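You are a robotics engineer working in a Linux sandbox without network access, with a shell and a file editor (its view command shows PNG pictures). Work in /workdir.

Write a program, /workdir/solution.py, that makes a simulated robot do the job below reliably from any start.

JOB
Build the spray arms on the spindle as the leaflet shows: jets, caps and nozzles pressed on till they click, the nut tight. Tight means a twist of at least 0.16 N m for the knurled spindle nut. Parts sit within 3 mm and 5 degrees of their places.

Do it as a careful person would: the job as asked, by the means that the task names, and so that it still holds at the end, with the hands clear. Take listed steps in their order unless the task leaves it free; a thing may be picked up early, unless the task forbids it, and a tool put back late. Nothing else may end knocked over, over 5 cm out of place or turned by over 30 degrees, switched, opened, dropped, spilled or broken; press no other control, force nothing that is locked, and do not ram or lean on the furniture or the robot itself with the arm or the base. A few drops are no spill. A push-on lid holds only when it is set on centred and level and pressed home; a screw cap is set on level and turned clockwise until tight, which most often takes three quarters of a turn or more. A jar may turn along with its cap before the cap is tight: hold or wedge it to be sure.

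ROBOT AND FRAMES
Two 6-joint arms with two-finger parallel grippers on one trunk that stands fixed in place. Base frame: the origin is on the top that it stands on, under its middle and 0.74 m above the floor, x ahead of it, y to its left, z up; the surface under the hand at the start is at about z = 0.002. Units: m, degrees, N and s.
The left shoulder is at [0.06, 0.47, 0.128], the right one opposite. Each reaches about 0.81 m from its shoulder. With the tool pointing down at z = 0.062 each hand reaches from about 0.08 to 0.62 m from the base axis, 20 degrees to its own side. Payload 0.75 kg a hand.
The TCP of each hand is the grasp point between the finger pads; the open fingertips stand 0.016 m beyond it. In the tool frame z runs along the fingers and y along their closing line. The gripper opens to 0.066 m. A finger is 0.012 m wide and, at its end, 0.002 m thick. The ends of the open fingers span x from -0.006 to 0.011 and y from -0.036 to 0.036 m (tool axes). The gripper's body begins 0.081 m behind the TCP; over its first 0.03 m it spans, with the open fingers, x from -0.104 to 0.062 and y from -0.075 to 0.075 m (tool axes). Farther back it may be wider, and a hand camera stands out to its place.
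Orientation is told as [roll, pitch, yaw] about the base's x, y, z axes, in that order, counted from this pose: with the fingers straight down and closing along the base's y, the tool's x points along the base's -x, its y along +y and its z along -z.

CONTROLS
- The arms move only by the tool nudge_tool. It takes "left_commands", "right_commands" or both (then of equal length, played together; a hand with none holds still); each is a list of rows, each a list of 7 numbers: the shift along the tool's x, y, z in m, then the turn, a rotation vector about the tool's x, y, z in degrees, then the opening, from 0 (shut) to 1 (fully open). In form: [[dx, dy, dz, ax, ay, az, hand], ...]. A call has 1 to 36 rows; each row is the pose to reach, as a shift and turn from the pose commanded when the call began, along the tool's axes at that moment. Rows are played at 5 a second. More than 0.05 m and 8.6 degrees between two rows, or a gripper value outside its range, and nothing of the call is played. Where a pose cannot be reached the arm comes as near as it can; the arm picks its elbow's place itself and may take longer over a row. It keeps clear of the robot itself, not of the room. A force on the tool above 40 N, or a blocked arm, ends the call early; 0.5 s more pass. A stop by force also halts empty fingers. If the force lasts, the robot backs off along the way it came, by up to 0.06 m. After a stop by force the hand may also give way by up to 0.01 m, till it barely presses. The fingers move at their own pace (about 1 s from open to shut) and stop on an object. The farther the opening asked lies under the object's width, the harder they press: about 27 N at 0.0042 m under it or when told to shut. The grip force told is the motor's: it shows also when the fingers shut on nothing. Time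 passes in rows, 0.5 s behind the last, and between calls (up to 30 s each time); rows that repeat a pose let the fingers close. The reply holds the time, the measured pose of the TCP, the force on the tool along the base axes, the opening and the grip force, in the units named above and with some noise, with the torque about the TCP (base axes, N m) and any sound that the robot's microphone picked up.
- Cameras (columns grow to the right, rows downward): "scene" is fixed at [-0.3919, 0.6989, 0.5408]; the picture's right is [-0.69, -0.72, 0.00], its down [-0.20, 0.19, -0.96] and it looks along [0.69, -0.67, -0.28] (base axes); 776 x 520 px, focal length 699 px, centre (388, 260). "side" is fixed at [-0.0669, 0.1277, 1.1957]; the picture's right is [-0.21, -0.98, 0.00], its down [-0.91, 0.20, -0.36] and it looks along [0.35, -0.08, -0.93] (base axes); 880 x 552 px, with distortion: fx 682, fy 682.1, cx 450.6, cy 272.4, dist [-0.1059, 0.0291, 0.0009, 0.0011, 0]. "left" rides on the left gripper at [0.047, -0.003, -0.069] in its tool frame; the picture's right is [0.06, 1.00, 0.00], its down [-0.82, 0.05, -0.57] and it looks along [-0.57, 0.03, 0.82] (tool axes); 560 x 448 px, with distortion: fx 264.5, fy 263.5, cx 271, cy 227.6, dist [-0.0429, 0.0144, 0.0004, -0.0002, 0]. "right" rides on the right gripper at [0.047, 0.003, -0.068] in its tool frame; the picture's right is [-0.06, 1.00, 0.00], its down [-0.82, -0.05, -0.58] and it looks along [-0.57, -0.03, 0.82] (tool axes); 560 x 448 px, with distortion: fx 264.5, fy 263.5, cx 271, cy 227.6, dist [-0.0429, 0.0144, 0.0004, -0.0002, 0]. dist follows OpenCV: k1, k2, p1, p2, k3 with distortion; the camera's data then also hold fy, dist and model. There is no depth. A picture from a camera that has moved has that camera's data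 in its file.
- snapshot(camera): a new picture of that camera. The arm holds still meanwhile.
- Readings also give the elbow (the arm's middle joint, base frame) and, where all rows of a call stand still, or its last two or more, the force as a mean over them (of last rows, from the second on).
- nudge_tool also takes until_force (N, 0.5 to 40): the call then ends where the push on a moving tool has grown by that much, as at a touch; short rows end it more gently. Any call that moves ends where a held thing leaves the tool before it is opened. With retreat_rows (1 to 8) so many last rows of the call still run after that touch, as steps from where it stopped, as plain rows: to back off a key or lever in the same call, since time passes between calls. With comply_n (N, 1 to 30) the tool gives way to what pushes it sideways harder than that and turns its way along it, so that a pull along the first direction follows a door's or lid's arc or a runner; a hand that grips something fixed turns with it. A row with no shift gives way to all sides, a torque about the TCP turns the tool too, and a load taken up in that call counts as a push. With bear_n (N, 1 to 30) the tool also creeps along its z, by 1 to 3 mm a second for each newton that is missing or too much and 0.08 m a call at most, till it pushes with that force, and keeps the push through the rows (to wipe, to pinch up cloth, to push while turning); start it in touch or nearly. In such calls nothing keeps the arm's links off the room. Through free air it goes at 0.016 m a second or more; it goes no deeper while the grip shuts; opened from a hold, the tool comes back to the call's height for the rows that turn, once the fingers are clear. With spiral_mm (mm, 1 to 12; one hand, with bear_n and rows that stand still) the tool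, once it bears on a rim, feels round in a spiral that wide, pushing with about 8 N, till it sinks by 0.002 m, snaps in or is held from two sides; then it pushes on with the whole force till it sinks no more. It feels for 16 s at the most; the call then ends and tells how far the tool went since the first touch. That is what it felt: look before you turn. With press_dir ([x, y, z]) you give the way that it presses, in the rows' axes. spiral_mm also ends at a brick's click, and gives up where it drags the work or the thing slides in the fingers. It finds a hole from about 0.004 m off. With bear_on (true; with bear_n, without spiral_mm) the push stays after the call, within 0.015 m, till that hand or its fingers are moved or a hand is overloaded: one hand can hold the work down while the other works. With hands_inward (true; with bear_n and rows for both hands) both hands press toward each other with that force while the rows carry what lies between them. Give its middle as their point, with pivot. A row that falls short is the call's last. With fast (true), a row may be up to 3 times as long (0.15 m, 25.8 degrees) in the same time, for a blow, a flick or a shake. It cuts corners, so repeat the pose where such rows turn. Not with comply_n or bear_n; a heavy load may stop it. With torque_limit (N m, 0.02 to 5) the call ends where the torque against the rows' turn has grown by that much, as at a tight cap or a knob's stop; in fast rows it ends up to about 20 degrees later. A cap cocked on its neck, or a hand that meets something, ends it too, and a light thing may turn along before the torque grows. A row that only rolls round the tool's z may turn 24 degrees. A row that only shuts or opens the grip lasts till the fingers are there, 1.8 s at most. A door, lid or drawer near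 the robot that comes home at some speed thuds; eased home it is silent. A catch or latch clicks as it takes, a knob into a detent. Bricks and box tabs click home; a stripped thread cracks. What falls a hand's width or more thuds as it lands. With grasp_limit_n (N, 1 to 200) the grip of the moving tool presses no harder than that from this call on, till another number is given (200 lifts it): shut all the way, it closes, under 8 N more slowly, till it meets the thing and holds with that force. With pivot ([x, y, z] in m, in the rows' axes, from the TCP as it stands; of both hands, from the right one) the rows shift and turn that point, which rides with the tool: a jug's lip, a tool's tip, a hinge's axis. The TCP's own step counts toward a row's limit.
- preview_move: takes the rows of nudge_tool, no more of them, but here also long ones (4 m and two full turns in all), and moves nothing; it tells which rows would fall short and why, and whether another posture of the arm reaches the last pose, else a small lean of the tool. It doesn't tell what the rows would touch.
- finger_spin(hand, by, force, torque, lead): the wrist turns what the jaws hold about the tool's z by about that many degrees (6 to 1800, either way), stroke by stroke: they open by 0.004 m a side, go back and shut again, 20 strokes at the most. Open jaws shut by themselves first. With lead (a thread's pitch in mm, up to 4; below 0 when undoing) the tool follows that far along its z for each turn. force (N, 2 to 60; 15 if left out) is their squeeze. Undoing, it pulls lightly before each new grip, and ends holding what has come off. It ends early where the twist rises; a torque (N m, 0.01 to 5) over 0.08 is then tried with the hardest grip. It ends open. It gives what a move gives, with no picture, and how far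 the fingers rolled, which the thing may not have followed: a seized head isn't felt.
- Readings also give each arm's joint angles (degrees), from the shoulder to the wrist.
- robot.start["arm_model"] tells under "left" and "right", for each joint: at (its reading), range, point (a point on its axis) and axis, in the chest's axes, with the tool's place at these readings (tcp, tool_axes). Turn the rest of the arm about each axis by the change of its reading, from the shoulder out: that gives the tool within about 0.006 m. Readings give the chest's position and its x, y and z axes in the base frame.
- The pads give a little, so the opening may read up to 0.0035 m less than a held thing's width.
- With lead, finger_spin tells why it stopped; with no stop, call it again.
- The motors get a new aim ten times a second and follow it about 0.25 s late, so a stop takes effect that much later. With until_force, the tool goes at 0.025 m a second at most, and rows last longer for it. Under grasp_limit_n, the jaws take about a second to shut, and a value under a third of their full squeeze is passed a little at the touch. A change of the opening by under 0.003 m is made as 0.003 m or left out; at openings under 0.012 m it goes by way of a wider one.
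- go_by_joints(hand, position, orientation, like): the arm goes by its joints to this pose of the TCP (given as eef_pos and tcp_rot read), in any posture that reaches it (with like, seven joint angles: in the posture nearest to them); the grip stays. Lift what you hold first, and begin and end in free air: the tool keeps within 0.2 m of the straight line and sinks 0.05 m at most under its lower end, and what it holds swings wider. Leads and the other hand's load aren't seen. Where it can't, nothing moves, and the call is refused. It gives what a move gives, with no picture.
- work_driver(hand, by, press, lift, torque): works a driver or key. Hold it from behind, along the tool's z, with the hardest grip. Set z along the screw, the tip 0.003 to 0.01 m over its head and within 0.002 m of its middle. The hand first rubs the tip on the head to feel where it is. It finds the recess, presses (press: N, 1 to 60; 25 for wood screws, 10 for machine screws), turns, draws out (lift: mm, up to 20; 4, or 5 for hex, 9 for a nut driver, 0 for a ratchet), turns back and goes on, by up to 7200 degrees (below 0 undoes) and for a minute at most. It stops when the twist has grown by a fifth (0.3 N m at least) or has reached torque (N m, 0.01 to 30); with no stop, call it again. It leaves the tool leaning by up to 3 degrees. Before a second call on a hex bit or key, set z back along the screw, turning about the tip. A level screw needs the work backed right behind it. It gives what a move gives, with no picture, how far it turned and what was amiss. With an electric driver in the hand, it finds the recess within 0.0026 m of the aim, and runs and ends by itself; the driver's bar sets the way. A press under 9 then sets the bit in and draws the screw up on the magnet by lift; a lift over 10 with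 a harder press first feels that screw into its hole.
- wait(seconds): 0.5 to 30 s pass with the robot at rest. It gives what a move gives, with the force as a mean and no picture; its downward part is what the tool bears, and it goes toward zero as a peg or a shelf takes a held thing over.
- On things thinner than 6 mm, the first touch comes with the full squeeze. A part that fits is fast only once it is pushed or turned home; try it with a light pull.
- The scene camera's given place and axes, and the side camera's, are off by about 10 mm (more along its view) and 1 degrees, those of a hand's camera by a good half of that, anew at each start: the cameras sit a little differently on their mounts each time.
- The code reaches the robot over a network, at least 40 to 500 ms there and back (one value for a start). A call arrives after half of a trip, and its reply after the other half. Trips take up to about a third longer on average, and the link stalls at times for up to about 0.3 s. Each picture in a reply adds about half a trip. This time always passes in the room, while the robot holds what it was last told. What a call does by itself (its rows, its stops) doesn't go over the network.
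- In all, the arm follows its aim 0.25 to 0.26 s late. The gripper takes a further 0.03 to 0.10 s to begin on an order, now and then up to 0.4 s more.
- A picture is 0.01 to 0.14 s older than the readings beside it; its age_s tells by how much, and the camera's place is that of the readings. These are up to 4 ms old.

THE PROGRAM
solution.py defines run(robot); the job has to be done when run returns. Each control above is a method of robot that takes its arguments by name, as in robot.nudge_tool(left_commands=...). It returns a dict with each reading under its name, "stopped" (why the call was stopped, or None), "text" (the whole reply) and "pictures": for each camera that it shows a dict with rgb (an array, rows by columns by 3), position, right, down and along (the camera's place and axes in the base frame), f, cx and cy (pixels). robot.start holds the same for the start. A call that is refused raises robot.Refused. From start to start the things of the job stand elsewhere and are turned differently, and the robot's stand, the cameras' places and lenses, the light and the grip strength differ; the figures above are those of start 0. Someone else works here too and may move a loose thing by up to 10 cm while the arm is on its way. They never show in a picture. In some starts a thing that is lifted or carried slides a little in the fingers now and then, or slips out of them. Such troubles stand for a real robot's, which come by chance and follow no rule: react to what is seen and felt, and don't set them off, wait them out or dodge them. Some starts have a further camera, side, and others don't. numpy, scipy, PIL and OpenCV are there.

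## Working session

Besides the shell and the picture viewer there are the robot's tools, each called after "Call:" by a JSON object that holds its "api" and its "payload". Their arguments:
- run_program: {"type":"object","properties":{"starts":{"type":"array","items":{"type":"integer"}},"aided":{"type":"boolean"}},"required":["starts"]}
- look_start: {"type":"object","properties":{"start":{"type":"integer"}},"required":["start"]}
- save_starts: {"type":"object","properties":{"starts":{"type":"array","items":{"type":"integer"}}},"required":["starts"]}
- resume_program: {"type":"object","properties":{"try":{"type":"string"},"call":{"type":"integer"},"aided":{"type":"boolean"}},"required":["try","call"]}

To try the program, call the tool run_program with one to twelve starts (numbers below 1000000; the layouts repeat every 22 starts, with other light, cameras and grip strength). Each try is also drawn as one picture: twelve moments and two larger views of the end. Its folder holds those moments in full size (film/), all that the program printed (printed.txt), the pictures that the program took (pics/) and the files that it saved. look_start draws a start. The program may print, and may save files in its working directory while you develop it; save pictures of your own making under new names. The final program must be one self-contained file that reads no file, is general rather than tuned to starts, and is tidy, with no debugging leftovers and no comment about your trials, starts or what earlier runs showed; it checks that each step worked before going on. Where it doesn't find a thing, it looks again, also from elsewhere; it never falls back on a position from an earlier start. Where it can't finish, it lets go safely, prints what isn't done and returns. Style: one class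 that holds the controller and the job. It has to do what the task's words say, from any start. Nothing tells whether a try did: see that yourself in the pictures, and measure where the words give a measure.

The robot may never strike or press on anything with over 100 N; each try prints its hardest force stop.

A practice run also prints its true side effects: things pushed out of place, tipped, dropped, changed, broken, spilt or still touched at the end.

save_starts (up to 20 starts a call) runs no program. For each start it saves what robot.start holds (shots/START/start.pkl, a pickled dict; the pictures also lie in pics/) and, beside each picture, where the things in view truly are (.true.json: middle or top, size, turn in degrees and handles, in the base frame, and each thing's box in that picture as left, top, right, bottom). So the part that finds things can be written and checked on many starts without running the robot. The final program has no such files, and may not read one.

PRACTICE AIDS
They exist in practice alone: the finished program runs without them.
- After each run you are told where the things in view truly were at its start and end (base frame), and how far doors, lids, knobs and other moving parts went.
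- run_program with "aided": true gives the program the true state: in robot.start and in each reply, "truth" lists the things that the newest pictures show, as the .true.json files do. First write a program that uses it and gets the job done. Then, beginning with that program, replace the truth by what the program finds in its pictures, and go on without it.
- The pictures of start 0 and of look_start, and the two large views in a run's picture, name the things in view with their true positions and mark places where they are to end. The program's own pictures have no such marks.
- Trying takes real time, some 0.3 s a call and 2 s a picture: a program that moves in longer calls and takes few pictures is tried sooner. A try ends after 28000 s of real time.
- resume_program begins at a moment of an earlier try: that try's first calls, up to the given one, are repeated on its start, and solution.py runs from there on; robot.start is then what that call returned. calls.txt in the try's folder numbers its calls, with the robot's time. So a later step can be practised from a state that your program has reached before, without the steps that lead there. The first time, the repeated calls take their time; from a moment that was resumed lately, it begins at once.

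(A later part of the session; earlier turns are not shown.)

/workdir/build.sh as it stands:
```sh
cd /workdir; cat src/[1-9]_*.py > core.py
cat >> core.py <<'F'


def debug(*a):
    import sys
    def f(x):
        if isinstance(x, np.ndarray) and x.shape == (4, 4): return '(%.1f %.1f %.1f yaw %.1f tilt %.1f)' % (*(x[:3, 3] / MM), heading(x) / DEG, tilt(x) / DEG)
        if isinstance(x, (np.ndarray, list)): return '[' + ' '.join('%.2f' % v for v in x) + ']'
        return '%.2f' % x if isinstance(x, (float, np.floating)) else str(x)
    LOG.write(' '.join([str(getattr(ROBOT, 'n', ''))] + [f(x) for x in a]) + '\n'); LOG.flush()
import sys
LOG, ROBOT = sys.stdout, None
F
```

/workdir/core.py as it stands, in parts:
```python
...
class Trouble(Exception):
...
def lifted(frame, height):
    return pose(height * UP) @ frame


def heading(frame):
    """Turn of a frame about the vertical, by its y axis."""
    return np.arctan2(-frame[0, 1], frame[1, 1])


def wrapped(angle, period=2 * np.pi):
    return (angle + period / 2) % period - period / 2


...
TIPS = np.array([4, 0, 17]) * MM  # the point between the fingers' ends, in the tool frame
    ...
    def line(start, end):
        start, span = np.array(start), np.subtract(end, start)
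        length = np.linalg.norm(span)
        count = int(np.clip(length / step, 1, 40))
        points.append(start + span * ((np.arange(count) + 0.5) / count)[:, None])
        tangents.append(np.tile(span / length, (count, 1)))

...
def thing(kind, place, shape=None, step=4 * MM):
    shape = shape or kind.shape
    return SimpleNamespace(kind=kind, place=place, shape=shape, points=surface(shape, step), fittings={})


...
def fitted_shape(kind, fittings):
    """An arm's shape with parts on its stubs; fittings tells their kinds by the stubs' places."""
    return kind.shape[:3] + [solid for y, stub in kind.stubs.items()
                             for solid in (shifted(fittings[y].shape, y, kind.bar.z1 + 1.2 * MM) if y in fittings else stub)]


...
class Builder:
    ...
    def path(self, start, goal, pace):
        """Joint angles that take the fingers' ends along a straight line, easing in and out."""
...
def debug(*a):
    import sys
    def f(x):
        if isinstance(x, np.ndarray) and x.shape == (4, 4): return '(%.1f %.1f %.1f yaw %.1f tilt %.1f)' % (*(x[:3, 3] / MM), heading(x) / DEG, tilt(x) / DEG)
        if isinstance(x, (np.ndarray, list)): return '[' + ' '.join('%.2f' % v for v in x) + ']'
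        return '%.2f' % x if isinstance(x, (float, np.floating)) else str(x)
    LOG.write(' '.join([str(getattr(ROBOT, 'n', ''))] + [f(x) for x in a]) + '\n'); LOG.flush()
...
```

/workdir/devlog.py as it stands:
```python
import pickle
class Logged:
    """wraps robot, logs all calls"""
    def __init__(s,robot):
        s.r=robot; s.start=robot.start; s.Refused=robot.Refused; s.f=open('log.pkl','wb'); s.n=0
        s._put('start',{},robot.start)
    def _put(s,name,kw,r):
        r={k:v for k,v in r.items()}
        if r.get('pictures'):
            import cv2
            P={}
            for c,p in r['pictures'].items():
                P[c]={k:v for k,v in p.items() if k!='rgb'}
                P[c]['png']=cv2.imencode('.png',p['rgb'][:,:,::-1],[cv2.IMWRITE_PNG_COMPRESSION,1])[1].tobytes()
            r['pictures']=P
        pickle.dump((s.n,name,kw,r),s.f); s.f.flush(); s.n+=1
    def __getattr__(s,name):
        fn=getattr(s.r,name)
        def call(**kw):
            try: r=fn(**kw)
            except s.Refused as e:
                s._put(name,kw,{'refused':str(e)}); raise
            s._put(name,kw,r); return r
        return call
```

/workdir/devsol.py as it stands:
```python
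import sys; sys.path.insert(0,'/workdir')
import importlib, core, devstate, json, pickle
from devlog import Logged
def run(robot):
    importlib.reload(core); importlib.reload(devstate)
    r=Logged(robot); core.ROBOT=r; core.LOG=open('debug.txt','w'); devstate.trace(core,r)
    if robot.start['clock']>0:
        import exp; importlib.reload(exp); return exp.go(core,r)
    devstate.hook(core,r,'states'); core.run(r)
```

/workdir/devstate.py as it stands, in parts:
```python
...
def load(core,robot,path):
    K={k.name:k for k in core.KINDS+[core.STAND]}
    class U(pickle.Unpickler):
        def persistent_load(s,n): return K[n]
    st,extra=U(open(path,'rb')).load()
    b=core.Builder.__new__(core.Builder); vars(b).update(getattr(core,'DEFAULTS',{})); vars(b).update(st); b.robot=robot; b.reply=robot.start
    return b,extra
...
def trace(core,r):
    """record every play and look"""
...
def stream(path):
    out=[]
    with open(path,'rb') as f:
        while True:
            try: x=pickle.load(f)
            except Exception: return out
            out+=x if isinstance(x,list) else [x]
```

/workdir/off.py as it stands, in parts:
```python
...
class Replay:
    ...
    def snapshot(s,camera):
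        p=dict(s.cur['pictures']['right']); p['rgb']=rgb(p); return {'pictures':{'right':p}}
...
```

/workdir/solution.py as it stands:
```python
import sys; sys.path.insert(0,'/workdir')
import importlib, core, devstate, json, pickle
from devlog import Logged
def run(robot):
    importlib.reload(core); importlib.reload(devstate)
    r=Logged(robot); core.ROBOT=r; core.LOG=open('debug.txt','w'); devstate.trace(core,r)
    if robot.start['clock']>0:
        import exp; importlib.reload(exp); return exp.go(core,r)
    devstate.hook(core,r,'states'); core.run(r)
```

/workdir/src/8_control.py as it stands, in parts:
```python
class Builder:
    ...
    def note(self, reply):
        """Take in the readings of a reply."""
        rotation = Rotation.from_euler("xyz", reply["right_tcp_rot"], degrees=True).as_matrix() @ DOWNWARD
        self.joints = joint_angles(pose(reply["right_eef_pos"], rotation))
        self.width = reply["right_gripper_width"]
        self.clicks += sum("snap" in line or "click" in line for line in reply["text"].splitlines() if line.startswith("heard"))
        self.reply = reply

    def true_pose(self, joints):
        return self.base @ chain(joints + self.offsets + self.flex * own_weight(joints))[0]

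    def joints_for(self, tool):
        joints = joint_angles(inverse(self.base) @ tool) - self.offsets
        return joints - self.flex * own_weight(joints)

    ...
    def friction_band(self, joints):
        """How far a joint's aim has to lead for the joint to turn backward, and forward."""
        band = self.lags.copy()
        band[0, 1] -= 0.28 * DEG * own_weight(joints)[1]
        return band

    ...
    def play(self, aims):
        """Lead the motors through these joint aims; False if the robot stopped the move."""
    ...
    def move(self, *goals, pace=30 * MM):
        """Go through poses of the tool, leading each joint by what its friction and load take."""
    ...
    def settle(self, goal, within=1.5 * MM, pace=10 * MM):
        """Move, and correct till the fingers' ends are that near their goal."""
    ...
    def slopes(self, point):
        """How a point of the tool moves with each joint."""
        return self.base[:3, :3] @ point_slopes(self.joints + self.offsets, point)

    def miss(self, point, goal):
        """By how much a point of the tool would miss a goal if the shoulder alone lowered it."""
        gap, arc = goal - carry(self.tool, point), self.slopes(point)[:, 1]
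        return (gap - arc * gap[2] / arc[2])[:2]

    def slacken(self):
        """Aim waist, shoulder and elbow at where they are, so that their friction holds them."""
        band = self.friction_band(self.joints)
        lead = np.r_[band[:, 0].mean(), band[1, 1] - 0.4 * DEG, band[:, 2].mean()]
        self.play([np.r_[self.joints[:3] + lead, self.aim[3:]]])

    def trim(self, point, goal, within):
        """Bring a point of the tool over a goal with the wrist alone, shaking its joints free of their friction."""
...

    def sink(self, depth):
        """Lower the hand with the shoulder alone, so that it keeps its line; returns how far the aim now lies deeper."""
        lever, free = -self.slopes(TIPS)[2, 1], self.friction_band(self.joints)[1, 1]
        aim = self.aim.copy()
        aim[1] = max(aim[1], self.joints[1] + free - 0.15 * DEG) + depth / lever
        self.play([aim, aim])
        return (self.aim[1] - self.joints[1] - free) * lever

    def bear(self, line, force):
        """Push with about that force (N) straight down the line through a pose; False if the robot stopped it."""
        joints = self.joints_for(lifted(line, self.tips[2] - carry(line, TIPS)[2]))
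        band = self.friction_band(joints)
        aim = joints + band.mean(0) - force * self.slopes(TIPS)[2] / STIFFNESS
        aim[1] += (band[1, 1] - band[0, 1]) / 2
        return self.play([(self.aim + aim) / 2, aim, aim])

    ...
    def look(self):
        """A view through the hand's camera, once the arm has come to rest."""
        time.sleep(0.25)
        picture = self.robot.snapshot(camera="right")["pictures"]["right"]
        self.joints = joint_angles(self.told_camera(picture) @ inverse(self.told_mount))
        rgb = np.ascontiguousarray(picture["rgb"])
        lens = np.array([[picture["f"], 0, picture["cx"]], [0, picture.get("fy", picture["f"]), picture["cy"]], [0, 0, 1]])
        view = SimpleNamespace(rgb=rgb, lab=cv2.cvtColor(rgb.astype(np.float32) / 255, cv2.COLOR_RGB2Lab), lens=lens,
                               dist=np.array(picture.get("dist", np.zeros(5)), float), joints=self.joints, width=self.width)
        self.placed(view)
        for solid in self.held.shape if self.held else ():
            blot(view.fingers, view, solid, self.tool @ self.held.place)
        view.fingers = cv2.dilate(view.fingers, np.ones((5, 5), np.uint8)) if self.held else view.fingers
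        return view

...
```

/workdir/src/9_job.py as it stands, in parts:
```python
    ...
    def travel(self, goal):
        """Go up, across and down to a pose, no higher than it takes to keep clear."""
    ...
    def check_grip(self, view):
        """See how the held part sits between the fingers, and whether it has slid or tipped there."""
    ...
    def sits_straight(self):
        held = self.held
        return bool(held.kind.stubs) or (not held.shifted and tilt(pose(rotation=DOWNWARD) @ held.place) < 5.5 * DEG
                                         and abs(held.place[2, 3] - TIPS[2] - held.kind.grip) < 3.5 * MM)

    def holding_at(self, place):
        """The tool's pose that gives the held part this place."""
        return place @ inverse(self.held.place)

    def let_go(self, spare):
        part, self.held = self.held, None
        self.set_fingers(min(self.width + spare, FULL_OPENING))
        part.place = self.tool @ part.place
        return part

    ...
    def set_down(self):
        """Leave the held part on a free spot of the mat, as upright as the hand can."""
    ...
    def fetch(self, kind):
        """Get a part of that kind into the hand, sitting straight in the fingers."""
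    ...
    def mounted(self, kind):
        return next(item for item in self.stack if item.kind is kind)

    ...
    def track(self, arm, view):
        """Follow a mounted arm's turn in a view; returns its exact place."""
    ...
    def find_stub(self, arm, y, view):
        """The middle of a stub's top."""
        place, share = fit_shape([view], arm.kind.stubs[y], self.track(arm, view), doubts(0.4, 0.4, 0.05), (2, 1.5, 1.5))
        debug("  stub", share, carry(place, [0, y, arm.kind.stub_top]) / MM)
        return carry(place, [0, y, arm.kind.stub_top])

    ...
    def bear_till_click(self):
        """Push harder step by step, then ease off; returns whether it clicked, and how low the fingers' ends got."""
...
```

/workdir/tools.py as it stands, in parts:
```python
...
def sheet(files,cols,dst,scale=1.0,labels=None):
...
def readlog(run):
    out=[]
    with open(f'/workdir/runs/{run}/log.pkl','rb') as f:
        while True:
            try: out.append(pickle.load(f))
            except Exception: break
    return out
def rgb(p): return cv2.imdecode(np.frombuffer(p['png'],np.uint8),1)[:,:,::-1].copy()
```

```bash
cd /workdir; cat > tmp/tr.py <<'F'
import sys; sys.path.insert(0,'/workdir')
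import devstate, numpy as np, tools
run,a,b=sys.argv[1],int(sys.argv[2]),int(sys.argv[3])
T=devstate.stream(f'/workdir/runs/{run}/trace.pkl'); L=tools.readlog(run)
for t in T:
    if a<=t['n']<=b:
        r=L[t['n']][3]; tr=[x for x in r.get('truth',[]) if x['name']=='rinse arm']
        print(t['n'],t['fn'],np.round(t['tips']*1000,1),np.round(np.degrees(t['aim']-t['joints']),2),t['force'],r['clock'],[(x['yaw'],x['tilt']) for x in tr])
F
python3 tmp/tr.py 029_start8 84 212; grep -n "track\|stub" runs/029_start8/debug.txt | head -30
```

```text
84 move [ 246.2 -224.3  164.2] [ 0.13  0.27 -1.21 -0.24  0.15  0.19] [-4.2, -5.7, -4.7] 1250.9 [(-179.0, 1)]
85 move [ 248.6 -224.2  153.1] [ 0.06 -0.01  0.   -0.   -0.31 -0.3 ] [0.8, 0.6, 5.1] 1251.9 [(-179.0, 1)]
87 move [ 236.8 -224.2  150.4] [ 0.26 -1.09  0.16 -0.04 -0.12  0.22] [6.0, 7.2, 2.7] 1253.3 [(-179.0, 1)]
88 slacken [ 236.6 -224.5  150.1] [-0.03 -0.34 -0.67  0.04 -0.    0.14] [-2.8, -2.9, -1.8] 1254.0 [(-179.0, 1)]
89 trim [ 236.6 -225.1  151.2] [ 0.01 -0.47 -0.42  0.08 -0.08  0.09] [-0.4, -0.3, -0.5] 1256.0 [(-179.0, 1)]
90 trim [ 236.2 -224.8  151.1] [ 0.07 -0.48 -0.41 -0.15  0.26  0.21] [1.4, 3.2, 2.8] 1258.0 [(-179.0, 1)]
91 sink [ 236.2 -224.6  149.1] [-0.02 -0.24 -0.34 -0.05  0.19  0.07] [-1.5, -3.2, -2.0] 1259.0 [(-179.0, 1)]
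92 sink [ 236.  -225.   147.2] [-0.01 -0.16 -0.36 -0.03  0.06  0.06] [-2.4, -4.5, -2.2] 1259.9 [(-179.0, 1)]
93 sink [ 236.  -225.   147.2] [-0.01  0.22 -0.36 -0.03  0.06  0.06] [-0.2, -1.4, 3.1] 1260.9 [(-179.0, 1)]
94 sink [ 235.9 -224.8  144. ] [-0.01  0.04 -0.41 -0.1   0.1   0.06] [-0.1, -1.1, 0.8] 1261.9 [(-179.0, 1)]
95 trim [ 235.  -224.4  144. ] [-0.29 -0.42 -0.43  0.05  0.02 -0.27] [0.2, 0.1, 0.6] 1263.8 [(-179.0, 1)]
96 trim [ 236.9 -225.5  144.1] [-0.04 -0.42 -0.41 -0.1   0.07  0.12] [-1.7, -3.4, -0.5] 1265.8 [(-179.0, 1)]
97 trim [ 236.4 -225.6  144.2] [ 0.03 -0.45 -0.39  0.1  -0.08  0.03] [0.3, 1.5, 0.0] 1267.8 [(-179.0, 1)]
98 trim [ 235.4 -225.2  144.2] [-0.03 -0.43 -0.4  -0.03 -0.14 -0.05] [1.3, 2.2, 1.6] 1269.8 [(-179.0, 1)]
99 trim [ 235.9 -225.5  144.2] [ 0.03 -0.4  -0.44 -0.03 -0.04  0.08] [0.3, 1.8, 0.6] 1271.8 [(-179.0, 1)]
100 trim [ 235.8 -224.5  143.8] [-0.11 -0.5  -0.45  0.08  0.1  -0.17] [1.1, 0.9, 1.8] 1273.7 [(-179.0, 1)]
101 sink [ 236.5 -223.4  142.7] [-0.1  -0.03 -0.42  0.02  0.39 -0.06] [-0.8, 0.5, 4.5] 1274.7 [(-179.0, 1)]
102 trim [ 236.4 -224.9  142.7] [-0.05 -0.46 -0.4   0.    0.04  0.04] [0.5, 1.2, 0.8] 1276.7 [(-179.0, 1)]
103 trim [ 236.4 -225.6  142.4] [-0.02 -0.42 -0.5   0.13  0.07  0.06] [-0.1, -0.8, -0.3] 1278.7 [(-179.0, 1)]
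104 trim [ 236.5 -224.8  142.4] [ 0.15 -0.38 -0.54 -0.15  0.16  0.01] [0.8, -0.5, 1.5] 1280.6 [(-179.0, 1)]
105 trim [ 236.5 -223.7  142.3] [ 0.1  -0.51 -0.5  -0.04  0.29 -0.1 ] [0.7, -0.5, -1.1] 1282.6 [(-179.0, 1)]
106 trim [ 236.  -224.3  142.4] [ 0.05 -0.5  -0.48 -0.06  0.13  0.14] [0.2, 1.1, -1.9] 1284.6 [(-179.0, 1)]
107 trim [ 235.  -224.1  142.6] [-0.14 -0.47 -0.47 -0.07  0.02 -0.07] [0.0, 1.6, -0.6] 1286.6 [(-179.0, 1)]
108 sink [ 235.1 -223.6  142. ] [-0.13  0.04 -0.43 -0.15  0.06 -0.04] [-2.2, 0.1, 2.1] 1287.6 [(-179.0, 0)]
109 sink [ 235.2 -224.   140.3] [-0.11  0.14 -0.47 -0.12  0.03 -0.03] [-2.4, -1.5, 0.4] 1288.6 [(-179.0, 0)]
110 sink [ 235.  -224.2  138.7] [-0.09  0.28 -0.54 -0.15  0.05 -0.02] [-2.6, -2.7, 0.7] 1289.6 [(-180.0, 1)]
111 sink [ 235.3 -224.1  136.4] [-0.06  0.14 -0.47 -0.13 -0.   -0.  ] [-3.2, -2.5, 1.7] 1290.5 [(-179.0, 2)]
112 sink [ 235.3 -223.8  134.7] [-0.07  0.2  -0.47 -0.17  0.03 -0.02] [-3.6, -3.7, 3.2] 1291.5 [(-180.0, 2)]
113 sink [ 235.5 -223.4  134. ] [-0.07  0.35 -0.36 -0.18  0.01 -0.01] [-3.7, -4.8, 7.9] 1292.5 [(-180.0, 2)]
114 sink [ 235.4 -222.8  133.2] [-0.09  0.47 -0.25 -0.28 -0.05 -0.01] [-4.5, -6.3, 8.6] 1293.5 [(180.0, 2)]
115 sink [ 235.4 -222.7  132.8] [-0.05  0.77 -0.26 -0.36 -0.02  0.05] [-2.3, -1.3, 12.1] 1294.4 [(180.0, 2)]
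117 move [ 236.5 -224.1  150.7] [-0.06 -1.04 -1.08  0.16  0.31 -0.17] [-0.1, 0.4, -6.7] 1296.2 [(-179.0, 0)]
118 move [ 248.  -224.3  153.1] [-0.09 -0.18 -0.78 -0.03 -0.49 -0.2 ] [-4.5, -5.9, -2.2] 1297.2 [(-179.0, 0)]
120 move [ 235.5 -225.4  149.5] [ 0.26 -1.07  0.02 -0.2  -0.1   0.44] [5.3, 7.3, 2.9] 1298.6 [(-179.0, 0)]
121 slacken [ 235.5 -225.9  149.3] [-0.04 -0.32 -0.65 -0.02  0.02 -0.08] [0.1, 0.6, 1.3] 1299.4 [(-179.0, 0)]
122 trim [ 235.3 -224.9  149.4] [ 0.07 -0.45 -0.62 -0.08  0.31  0.23] [0.5, 2.2, -1.4] 1301.4 [(-179.0, 0)]
123 trim [ 235.1 -225.5  149.5] [ 0.01 -0.45 -0.6   0.05  0.17  0.14] [3.2, 2.4, 1.1] 1303.3 [(-179.0, 0)]
124 sink [ 234.9 -225.4  149. ] [ 0.03  0.13 -0.63 -0.04  0.21  0.18] [-1.8, -2.0, 1.2] 1304.3 [(-179.0, 0)]
125 sink [ 234.8 -225.   147.1] [-0.06  0.13 -0.61 -0.    0.2   0.06] [-2.8, -2.0, 0.3] 1305.3 [(-179.0, 0)]
126 trim [ 234.9 -225.5  147.2] [-0.09 -0.39 -0.63  0.14  0.16 -0.01] [-0.5, -0.7, -1.5] 1307.3 [(-179.0, 0)]
127 sink [ 235.1 -225.6  146.2] [-0.04  0.06 -0.69  0.12  0.22  0.14] [-1.8, -1.8, 1.7] 1308.2 [(-179.0, 0)]
128 sink [ 235.2 -224.9  143.8] [-0.08  0.   -0.71  0.1   0.39  0.08] [-2.8, -3.3, -2.2] 1309.2 [(-179.0, 0)]
129 trim [ 235.4 -224.9  143.5] [-0.09 -0.52 -0.67  0.12  0.2  -0.05] [3.1, 3.5, 0.5] 1311.2 [(-179.0, 0)]
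130 trim [ 235.2 -224.9  143.6] [-0.07 -0.54 -0.63  0.02  0.16 -0.  ] [1.1, 0.6, -1.3] 1313.2 [(-179.0, 0)]
131 trim [ 235.5 -225.3  143.7] [ 0.03 -0.5  -0.65  0.05  0.19 -0.1 ] [1.1, 0.8, -0.9] 1315.1 [(-179.0, 0)]
132 trim [ 234.5 -224.7  143.9] [ 0.03 -0.55 -0.57 -0.12  0.04  0.08] [-2.8, -3.1, -4.3] 1317.1 [(-179.0, 0)]
133 trim [ 234.4 -224.5  144.1] [-0.06 -0.52 -0.56 -0.05  0.16 -0.13] [0.4, -0.1, -2.3] 1319.1 [(-179.0, 0)]
134 trim [ 235.  -225.4  144.4] [-0.12 -0.51 -0.51  0.17 -0.   -0.18] [-0.5, -1.0, -0.9] 1321.1 [(-179.0, 0)]
135 sink [ 234.9 -225.3  143.3] [-0.02 -0.03 -0.48 -0.01 -0.05  0.06] [-4.0, -4.6, -1.9] 1322.0 [(-179.0, 0)]
136 sink [ 234.7 -224.9  142.6] [-0.08  0.15 -0.43 -0.02 -0.05  0.  ] [-2.0, -1.9, 1.8] 1323.0 [(-179.0, 0)]
137 trim [ 235.2 -225.2  142.6] [ 0.01 -0.43 -0.44 -0.03  0.14  0.2 ] [0.7, 1.4, 1.2] 1325.0 [(-179.0, 0)]
138 trim [ 234.6 -224.7  142.5] [ 0.02 -0.4  -0.48 -0.12  0.21 -0.24] [0.6, 1.2, 1.6] 1326.9 [(-179.0, 0)]
139 trim [ 234.2 -224.6  142.6] [-0.14 -0.4  -0.5   0.04  0.12 -0.24] [1.4, 2.4, -0.5] 1328.9 [(-179.0, 0)]
140 trim [ 234.8 -225.4  142.6] [-0.12 -0.44 -0.48  0.01 -0.02 -0.28] [-0.3, -1.0, -2.2] 1330.9 [(-179.0, 0)]
141 trim [ 235.  -225.4  142.7] [-0.14 -0.42 -0.49  0.13  0.03 -0.32] [2.2, 2.1, 0.9] 1332.8 [(-179.0, 0)]
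142 trim [ 235.  -224.6  142.7] [-0.04 -0.43 -0.5  -0.17  0.24 -0.15] [-0.9, 0.9, -1.1] 1334.8 [(-179.0, 0)]
143 sink [ 235.1 -225.4  139.7] [-0.13 -0.42 -0.44  0.09 -0.03 -0.33] [-4.2, -5.7, -4.0] 1335.8 [(-166.0, 0)]
144 sink [ 235.1 -225.2  138.5] [-0.11 -0.09 -0.39  0.05 -0.07 -0.31] [-2.8, -3.5, -0.2] 1336.8 [(-165.0, 0)]
145 sink [ 235.2 -225.1  136.8] [-0.05  0.05 -0.47 -0.04  0.05 -0.24] [-2.3, -4.6, -1.0] 1337.7 [(-165.0, 0)]
146 sink [ 235.1 -224.7  134.2] [-0.06 -0.15 -0.39 -0.11 -0.01 -0.24] [-2.7, -3.3, -2.3] 1338.7 [(-165.0, 0)]
147 sink [ 235.4 -224.7  133.2] [-0.06  0.08 -0.42 -0.05  0.08 -0.28] [-1.9, -0.3, 2.1] 1339.7 [(-165.0, 0)]
148 sink [ 235.4 -224.5  130.9] [-0.05  0.   -0.41 -0.09  0.12 -0.16] [-1.2, -0.5, 1.3] 1340.6 [(-165.0, 0)]
149 sink [ 235.6 -224.6  127.9] [-0.05 -0.19 -0.41 -0.02  0.1  -0.2 ] [-2.4, -2.7, 0.2] 1341.6 [(-165.0, 0)]
151 move [ 234.9 -224.2  145.4] [-0.3  -1.14 -1.06  0.13  0.4  -0.13] [0.1, 0.4, -6.3] 1343.4 [(-165.0, 0)]
152 move [ 246.6 -223.9  152. ] [-0.28 -0.87 -1.33  0.08  0.25 -0.5 ] [0.0, 1.1, -4.5] 1344.4 [(-165.0, 0)]
154 move [ 241.3 -249.4  148.4] [-0.23 -1.13  0.05 -0.01 -0.16 -0.17] [5.6, 7.2, 2.5] 1346.2 [(-165.0, 0)]
155 slacken [ 241.8 -249.5  148.6] [ 0.14 -0.3  -0.61 -0.08  0.02 -0.02] [1.1, 0.8, 0.8] 1346.9 [(-165.0, 0)]
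156 trim [ 240.  -248.8  148.8] [-0.11 -0.41 -0.6   0.03  0.09 -0.33] [-0.2, -0.9, -3.1] 1348.9 [(-165.0, 0)]
157 trim [ 241.1 -249.6  148.9] [-0.16 -0.45 -0.56  0.12  0.06 -0.29] [1.3, 2.0, -2.2] 1350.9 [(-165.0, 0)]
158 sink [ 240.8 -249.5  148.7] [-0.15  0.18 -0.55  0.04  0.03 -0.27] [-2.5, -2.3, -0.6] 1351.8 [(-165.0, 0)]
159 sink [ 240.9 -249.5  146.2] [-0.13  0.04 -0.51  0.01 -0.04 -0.26] [-2.8, -3.2, -0.5] 1352.8 [(-165.0, 0)]
160 sink [ 241.3 -249.1  144.5] [-0.12  0.16 -0.57  0.01  0.16 -0.27] [-1.0, -2.3, 0.3] 1353.8 [(-165.0, 0)]
161 trim [ 240.9 -249.9  144.2] [-0.05 -0.48 -0.58 -0.01 -0.05 -0.2 ] [0.1, 1.4, -0.9] 1355.8 [(-165.0, 0)]
162 trim [ 241.1 -249.   144.5] [-0.06 -0.51 -0.5  -0.06  0.04 -0.16] [-0.1, 0.0, -1.0] 1357.7 [(-165.0, 0)]
163 trim [ 241.4 -249.5  144.5] [-0.04 -0.48 -0.53  0.08  0.13 -0.19] [0.9, 0.9, -1.3] 1359.7 [(-165.0, 0)]
164 trim [ 241.2 -249.8  144.5] [-0.04 -0.41 -0.59  0.09  0.1  -0.18] [3.9, 3.1, -1.3] 1361.7 [(-165.0, 0)]
165 trim [ 241.1 -249.9  144.6] [-0.04 -0.4  -0.6   0.1   0.08 -0.18] [2.3, 2.0, -1.9] 1363.6 [(-165.0, 0)]
166 trim [ 240.6 -249.7  144.9] [-0.08 -0.45 -0.54  0.02 -0.04 -0.29] [0.0, -1.5, 0.1] 1365.6 [(-165.0, 0)]
167 sink [ 240.6 -249.2  143.3] [-0.09 -0.07 -0.57 -0.06  0.07 -0.3 ] [-1.5, -2.8, 1.4] 1366.6 [(-165.0, 0)]
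168 trim [ 240.4 -249.   143.3] [-0.14 -0.43 -0.57 -0.12  0.07 -0.25] [2.3, 4.0, 0.4] 1368.6 [(-165.0, 0)]
169 trim [ 240.8 -249.5  143.2] [-0.07 -0.37 -0.65 -0.12  0.16 -0.31] [1.3, 1.7, -0.2] 1370.5 [(-165.0, 0)]
170 sink [ 241.9 -249.7  143.2] [ 0.01  0.13 -0.55  0.03  0.14 -0.27] [-0.9, -2.6, 1.1] 1371.5 [(-165.0, 0)]
171 sink [ 241.3 -249.9  140.8] [-0.08  0.13 -0.63  0.08  0.11 -0.4 ] [-2.6, -3.0, -1.5] 1372.5 [(-165.0, 0)]
172 sink [ 241.6 -250.   138.9] [-0.    0.01 -0.51  0.05 -0.05 -0.32] [-2.5, -3.0, -2.8] 1373.4 [(-165.0, 0)]
173 sink [ 241.4 -249.6  138.1] [-0.03  0.29 -0.55 -0.02  0.03 -0.34] [-1.4, -0.9, 3.3] 1374.4 [(-165.0, 0)]
174 sink [ 241.  -249.3  136.4] [-0.07  0.36 -0.57 -0.11  0.05 -0.16] [-5.3, -4.6, 3.7] 1375.4 [(-165.0, 1)]
175 sink [ 241.1 -249.4  135.1] [-0.04  0.51 -0.57 -0.12  0.03 -0.13] [-5.6, -5.2, 4.0] 1376.3 [(-165.0, 2)]
176 sink [ 241.1 -248.9  134.3] [-0.04  0.63 -0.45 -0.21 -0.03 -0.11] [-6.6, -4.4, 8.5] 1377.3 [(-165.0, 2)]
177 capture [ 240.9 -248.5  134.5] [-0.17  0.57 -0.35 -0.14 -0.13 -0.06] [-4.3, -3.3, 7.5] 1379.3 [(-165.0, 2)]
178 capture [ 240.9 -247.8  134.4] [-0.32  0.4  -0.21 -0.07 -0.19 -0.12] [-3.8, -2.7, 9.1] 1381.3 [(-165.0, 2)]
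179 sink [ 240.7 -247.6  134.3] [-0.31  0.73 -0.16 -0.15 -0.24 -0.09] [-3.9, -1.5, 11.3] 1382.2 [(-166.0, 2)]
181 move [ 241.6 -249.3  153.3] [-0.13 -0.77 -1.07  0.17  0.27 -0.18] [1.1, 0.0, -7.1] 1384.0 [(-165.0, 0)]
182 move [ 251.3 -249.   153.4] [-0.23 -0.76 -0.09 -0.04 -0.42 -0.1 ] [5.0, 7.7, 3.8] 1385.0 [(-165.0, 0)]
184 move [ 238.7 -249.7  150.6] [ 0.07 -0.88  0.22 -0.32 -0.4   0.27] [5.5, 7.1, 2.6] 1386.4 [(-165.0, 0)]
185 slacken [ 239.  -249.7  150.6] [-0.2  -0.42 -0.55  0.03 -0.32 -0.04] [1.2, 3.0, -0.1] 1387.2 [(-165.0, 0)]
186 sink [ 238.8 -248.9  149.6] [-0.17  0.05 -0.58 -0.2  -0.14  0.03] [-4.3, -4.4, -4.7] 1388.2 [(-165.0, 0)]
187 trim [ 238.  -251.1  150. ] [-0.28 -0.4  -0.5   0.06 -0.29 -0.35] [0.0, 0.7, -1.2] 1390.2 [(-165.0, 0)]
188 sink [ 238.  -250.4  148.8] [-0.23 -0.03 -0.5  -0.11 -0.15 -0.29] [-2.2, -2.9, 1.6] 1391.2 [(-165.0, 0)]
189 sink [ 238.9 -249.2  148. ] [-0.24  0.16 -0.48 -0.07  0.2  -0.25] [-0.9, -0.3, 2.6] 1392.1 [(-165.0, 0)]
190 trim [ 238.7 -250.4  147.9] [-0.28 -0.41 -0.51  0.02  0.06 -0.46] [-1.0, -1.1, -3.2] 1394.1 [(-165.0, 0)]
191 sink [ 238.6 -250.5  147.8] [-0.2   0.21 -0.5  -0.08  0.03 -0.34] [-1.1, 0.3, 2.3] 1395.0 [(-165.0, 0)]
192 sink [ 238.6 -250.6  145.3] [-0.14  0.1  -0.5  -0.16 -0.02 -0.33] [-1.6, -2.5, 1.4] 1396.0 [(-165.0, 0)]
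193 sink [ 238.8 -250.4  143.7] [-0.1   0.21 -0.52 -0.21  0.04 -0.23] [-1.6, -1.8, -0.5] 1397.0 [(-165.0, 0)]
194 sink [ 239.5 -250.8  141.5] [ 0.02  0.18 -0.54 -0.14  0.08 -0.11] [-1.5, 0.0, 1.9] 1398.0 [(-165.0, 0)]
195 trim [ 237.7 -249.8  141.5] [-0.24 -0.44 -0.53  0.01 -0.18 -0.39] [1.5, 2.1, -1.3] 1399.9 [(-165.0, 0)]
196 trim [ 238.8 -249.9  141.7] [-0.38 -0.47 -0.48  0.1  -0.06 -0.4 ] [1.0, 0.5, -2.5] 1401.9 [(-165.0, 0)]
197 trim [ 238.6 -250.9  141.6] [-0.33 -0.45 -0.51 -0.05 -0.19 -0.46] [-0.8, 1.0, -0.7] 1403.9 [(-165.0, 0)]
198 trim [ 239.7 -249.9  141.7] [-0.31 -0.43 -0.54  0.04  0.2  -0.47] [3.1, 3.2, 0.6] 1405.9 [(-165.0, 0)]
199 trim [ 239.2 -250.4  141.7] [-0.33 -0.4  -0.56  0.11 -0.01 -0.48] [-0.1, -0.9, -0.7] 1407.8 [(-165.0, 0)]
200 trim [ 239.4 -250.5  141.7] [-0.29 -0.44 -0.55  0.07  0.   -0.44] [2.2, 2.5, -0.6] 1409.8 [(-165.0, 0)]
201 sink [ 240.3 -251.   141.9] [ 0.05  0.24 -0.54 -0.1   0.04 -0.13] [-1.5, -0.5, 2.8] 1410.8 [(-165.0, 0)]
202 sink [ 240.7 -251.1  139.5] [ 0.14  0.15 -0.53 -0.11  0.04 -0.02] [-0.6, -1.6, -0.6] 1411.7 [(-155.0, 0)]
203 sink [ 240.6 -250.9  137.8] [ 0.14  0.15 -0.45 -0.17 -0.04 -0.05] [-1.7, -4.3, -1.7] 1412.7 [(-155.0, 0)]
204 sink [ 239.7 -250.9  136.4] [-0.04  0.31 -0.49 -0.14 -0.15 -0.17] [-2.0, -3.5, -1.1] 1413.7 [(-155.0, 0)]
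205 sink [ 240.  -250.5  134.5] [-0.08  0.35 -0.52 -0.08  0.01 -0.3 ] [-1.4, -0.8, 1.9] 1414.7 [(-155.0, 0)]
206 sink [ 240.1 -250.3  132. ] [-0.08  0.23 -0.52 -0.08  0.04 -0.28] [-1.6, -1.6, 1.5] 1415.6 [(-155.0, 0)]
207 sink [ 240.  -250.4  129.8] [-0.04  0.24 -0.57 -0.14  0.08 -0.18] [-0.5, -1.9, 1.1] 1416.6 [(-155.0, 0)]
209 move [ 238.3 -251.   149.2] [-0.13 -0.66 -0.98  0.04 -0.06 -0.33] [1.0, 0.0, -6.2] 1418.4 [(-155.0, 0)]
210 move [ 252.1 -248.8  153.7] [-0.26  0.14 -0.98  0.14 -0.22 -0.51] [-5.8, -5.6, -2.7] 1419.3 [(-155.0, 0)]
212 move [ 247.6 -265.7  149.4] [-0.23 -0.71 -0.08 -0.32 -0.27 -0.15] [6.3, 7.8, 3.5] 1420.9 [(-155.0, 0)]
8:14   track 0.80 (336.5 -220.1 112.1 yaw 91.4 tilt 0.1)
9:14   stub 0.79 [436.46 -217.77 135.93]
11:39   track 0.58 (336.3 -219.9 111.9 yaw 91.8 tilt 0.1)
14:42   track 0.77 (336.3 -219.9 112.1 yaw 91.3 tilt 0.1)
15:42   stub 0.85 [436.29 -217.83 135.90]
17:66   track 0.64 (336.3 -219.7 111.9 yaw 91.7 tilt 0.1)
30:87   track 0.73 (336.0 -220.1 111.9 yaw 92.0 tilt 0.6)
31:87   stub 1.00 [236.47 -223.69 136.59]
33:117   track 0.65 (335.8 -219.9 112.4 yaw 91.2 tilt 0.2)
36:120   track 0.76 (335.7 -220.1 112.0 yaw 92.2 tilt 0.1)
37:120   stub 0.85 [235.98 -223.99 135.98]
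39:151   track 0.69 (336.1 -220.2 111.8 yaw 106.2 tilt 0.1)
42:154   track 0.75 (336.0 -220.4 112.0 yaw 106.1 tilt 0.3)
43:154   stub 0.81 [240.36 -248.17 136.12]
45:181   track 0.60 (336.0 -220.1 112.0 yaw 105.3 tilt 0.1)
48:184   track 0.71 (335.9 -220.2 112.1 yaw 106.7 tilt 0.2)
49:184   stub 0.85 [240.29 -248.94 136.17]
51:209   track 0.79 (336.4 -219.7 112.0 yaw 116.6 tilt 0.1)
54:212   track 0.69 (336.3 -219.9 112.1 yaw 116.4 tilt 0.2)
55:212   stub 0.73 [246.90 -264.34 136.13]
58:241   track 0.92 (335.7 -220.3 111.9 yaw 115.7 tilt 0.1)
61:244   track 0.78 (335.8 -220.1 112.0 yaw 117.6 tilt 0.1)
62:244   stub 0.71 [247.22 -266.53 135.87]
64:274   track 0.50 (335.8 -220.3 111.9 yaw 117.1 tilt 0.1)
65:274   track 0.50 (335.8 -220.3 111.9 yaw 117.1 tilt 0.1)
77:285   track 0.76 (336.1 -220.3 112.1 yaw 117.5 tilt 0.1)
78:285   stub 0.71 [247.36 -266.91 135.95]
80:317   track 0.63 (336.2 -220.5 112.2 yaw 118.9 tilt 0.1)
92:328   track 0.66 (336.3 -219.8 112.2 yaw 117.2 tilt 0.1)
93:328   stub 0.59 [247.34 -265.36 136.10]
```

```bash
cd /workdir; cat > tmp/zoom.py <<'F'
import sys; sys.path.insert(0,'/workdir')
from tools import *
run=sys.argv[1]; L=readlog(run); ims=[]; lab=[]
for n in map(int,sys.argv[2:]):
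    while not L[n][3].get('pictures'): n-=1
    im=rgb(L[n][3]['pictures']['right'])[:,:,::-1]
    ims.append(im[150:270,215:335]); lab.append(n)
sheet(ims,4,'tmp/o.png',3.5,lab)
F
python3 tmp/zoom.py 029_start8 14 39 66 87 117 181 241 274
```

```text
(no output)
```

View /workdir/tmp/o.png

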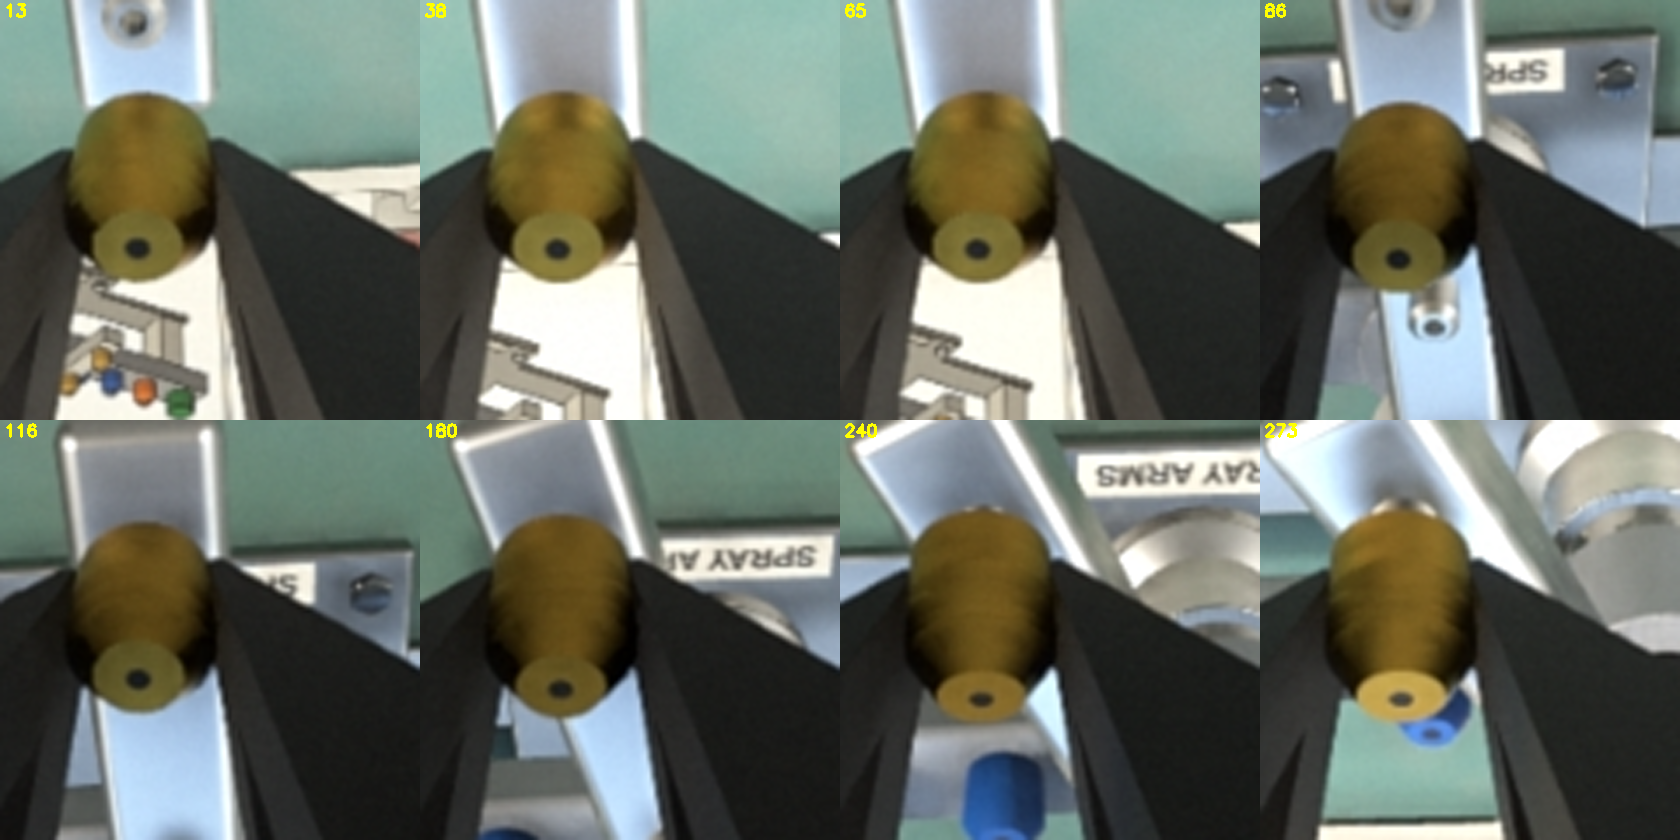

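```bash
cd /workdir; cp src/8_control.py old/8_control_029.py; cp src/9_job.py old/9_job_029.py
python3 - <<'F'
import re
p='src/8_control.py'; s=open(p).read()
a=s.index('    def sink(self, depth):'); b=s.index('    def bear(self')
s=s[:a]+'''    def sink(self, depth):
        """Lower the hand with the shoulder alone, so that it keeps its line; True if something holds it up."""
        lever, free = -self.slopes(TIPS)[2, 1], self.friction_band(self.joints)[1, 1]
        start, count = max(self.aim[1], self.joints[1] + free - 0.1 * DEG), int(depth / (2.6 * MM)) + 1
        aims = [np.r_[self.aim[0], start + depth * k / count / lever, self.aim[2:]] for k in range(1, count + 1)]
        self.play(aims + aims[-1:])
        return self.aim[1] - self.joints[1] - free > 0.5 * DEG

'''+s[b:]
s=s.replace('''        self.clicks += sum("snap" in line or "click" in line for line in reply["text"].splitlines() if line.startswith("heard"))
        self.reply = reply
''','''        self.reply = self.listen(reply)

    def listen(self, reply):
        self.clicks += sum("snap" in line or "click" in line for line in reply["text"].splitlines() if line.startswith("heard"))
        return reply
''')
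s=s.replace('picture = self.robot.snapshot(camera="right")["pictures"]["right"]\n        self.joints','picture = self.listen(self.robot.snapshot(camera="right"))["pictures"]["right"]\n        self.joints')
open(p,'w').write(s)
F
sh build.sh
cat > exp.py <<'F'
import numpy as np, devstate
def tr(c,b,kind):
    T=b.reply.get('truth',[]); t=[t for t in T if t['name']=='rinse arm']
    return 'y%s t%s'%(t[0]['yaw'],t[0]['tilt']) if t else ''
def capture(c,b,arm_kind,y,yaw,offsets,sag=2):
    MM,DEG,UP,carry,pose,turn=c.MM,c.DEG,c.UP,c.carry,c.pose,c.turn
    arm,kind=b.mounted(arm_kind),arm_kind.fittings[y]
    if not b.held: b.fetch(kind)
    def frame():
        out=arm.place[:3,1]*np.sign(y); R=turn((c.wrapped(c.heading(arm.place),np.pi/2)+yaw*DEG)*UP)
        return out,R@[-1,0,0],turn(np.cross(UP,out)*sag*DEG)@R
    stub=carry(arm.place,[0,y,arm_kind.stub_top]); z0=stub[2]; O,X,R=frame()
    b.travel(b.holding_at(pose(stub+25*MM*UP-25*MM*X,R)))
    for k,(do,dx) in enumerate(offsets):
        b.move(b.holding_at(pose(stub+14*MM*UP-25*MM*X,R)),pace=10*MM)
        v=b.look(); b.check_grip(v)
        if not b.sits_straight():
            c.debug('TRY not straight'); b.set_down(); return capture(c,b,arm_kind,y,yaw,offsets[k:],sag)
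        stub=b.find_stub(arm,y,v); zs=stub[2]-z0; stub[2]=z0; yaw0=c.heading(arm.place); O,X,R=frame()
        t=stub+dx*MM*X+do*MM*O
        q=b.joints_for(b.holding_at(pose(t,R))); q[1]+=11*MM/b.slopes(c.TIPS)[2,1]
        b.settle(b.true_pose(q),2*MM)
        p=b.held.place[:3,3]; b.slacken(); log=[]
        def rec(tag=''):
            e=carry(b.tool,p)-stub
            log.append(tag+'(%.1f %.1f %.1f|%.2f %s)'%(e@O/MM,e@X/MM,e[2]/MM,(b.aim[1]-b.joints[1]-b.friction_band(b.joints)[1,1])/DEG,tr(c,b,kind)))
            return e
        b.trim(p,t,.45*MM); m=b.miss(p,stub); log.append('m(%.1f %.1f)'%(-m@O[:2]/MM,-m@X[:2]/MM))
        held=b.sink(carry(b.tool,p)[2]-z0+5*MM); e=rec()
        while not held and e[2]>-11*MM: held=b.sink(2*MM); e=rec()
        if held:
            a=b.aim.copy()
            for amp in(.4,.55):
                b.play([a+amp*DEG*np.r_[0,0,0,np.cos(w),np.sin(w),0] for w in np.arange(9)*60*DEG]+[a]); e=rec('W')
                if e[2]<-(4.5*MM+.035*abs(y)): break
        v=b.look(); b.check_grip(v); pl=b.track(arm,v); s=carry(b.tool,b.held.place[:3,3])-carry(pl,[0,y,arm_kind.stub_top])
        c.debug('TRY',y/MM,do,dx,'zs',zs/MM,' '.join(log),'SEEN',[s@O/MM,s@X/MM,s[2]/MM],'turn',(c.heading(pl)-yaw0)/DEG,'pivot',b.held.place[0,2]/DEG)
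        if k>=len(offsets)-3 and held and b.sits_straight() and e[2]<-(1.5*MM+.035*abs(y)):
            ck=b.bear_till_click(); c.debug('TRY pressed',ck[0],tr(c,b,kind))
            if ck[0]:
                b.let_go(7*MM); f={**arm.fittings,y:kind}
                vars(arm).update(vars(c.thing(arm_kind,arm.place,c.fitted_shape(arm_kind,f))),fittings=f)
                b.move(c.lifted(b.tool,25*MM),pace=12*MM); b.look(); return
        b.move(c.lifted(b.tool,20*MM),pace=6*MM)
def go(c,r):
    b,e=devstate.load(c,r,'/workdir/runs/025_start8/states/15_833.pkl')
    for y,yaw in((-100,90),(100,90),(-55,-90),(55,-90)):
        capture(c,b,c.RINSE_ARM,y*c.MM,yaw,[(.4,0),(1.3,0),(-.5,0),(.4,.9),(.4,-.9)]+[(.4,0)]*3)
F
cp devsol.py solution.py
```

```text
(no output)
```

Call:
{"api": "resume_program", "payload": {"try": "025_start8", "call": 833, "aided": true}}

```text
start 8: the program ran to its end; ended at 1863 s after 491 calls; force stops 1, the hardest at 40 N; side effects: spray nozzle2 is still touched; picture: runs/030_start8/film.png
truly, at the start (base frame, m): bearing ring middle [0.184, -0.074, 0.006], turned -79.0 degrees; wash arm middle [0.479, -0.079, 0.015], turned -91.0 degrees; spacer sleeve middle [0.233, -0.077, 0.013], turned -101.0 degrees; bearing ring middle [0.124, -0.34, 0.006], turned -125.0 degrees; rinse arm middle [0.489, -0.38, 0.017], turned -93.0 degrees; thrust washer middle [0.326, -0.448, 0.007], turned 112.0 degrees; drive jet middle [0.401, -0.349, 0.011], turned -126.0 degrees; wash jet middle [0.211, -0.139, 0.009], turned 153.0 degrees; wash jet middle [0.427, -0.244, 0.011], turned -58.0 degrees; wash jet middle [0.209, -0.315, 0.009], turned -53.0 degrees; wash jet middle [0.193, -0.22, 0.009], turned -168.0 degrees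; drive jet middle [0.24, -0.19, 0.011], turned 55.0 degrees; flushing cap middle [0.313, 0.069, 0.01], turned 88.0 degrees; flushing cap middle [0.109, -0.083, 0.008], turned 66.0 degrees; rinse nozzle middle [0.44, -0.438, 0.011], turned 81.0 degrees; rinse nozzle middle [0.252, -0.366, 0.011], turned -125.0 degrees
truly, at the end (base frame, m): bearing ring middle [0.342, -0.23, 0.048], turned -52.0 degrees; wash arm middle [0.342, -0.23, 0.067], turned -87.0 degrees; spacer sleeve middle [0.342, -0.23, 0.091], turned -106.0 degrees; bearing ring middle [0.342, -0.23, 0.108], turned -116.0 degrees; rinse arm middle [0.342, -0.23, 0.129], turned 178.0 degrees; thrust washer middle [0.326, -0.448, 0.007], turned 112.0 degrees; drive jet middle [0.336, -0.118, 0.081], turned 49.0 degrees; wash jet middle [0.346, -0.31, 0.081], turned 69.0 degrees; wash jet middle [0.344, -0.278, 0.081], turned 19.0 degrees; wash jet middle [0.338, -0.15, 0.081], turned -144.0 degrees; wash jet middle [0.339, -0.182, 0.081], turned 109.0 degrees; drive jet middle [0.348, -0.342, 0.081], turned 49.0 degrees; flushing cap middle [0.334, -0.084, 0.08], turned 80.0 degrees; flushing cap middle [0.349, -0.376, 0.08], turned 73.0 degrees; rinse nozzle middle [0.44, -0.438, 0.011], turned 81.0 degrees; rinse nozzle middle [0.252, -0.366, 0.011], turned -125.0 degrees
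```

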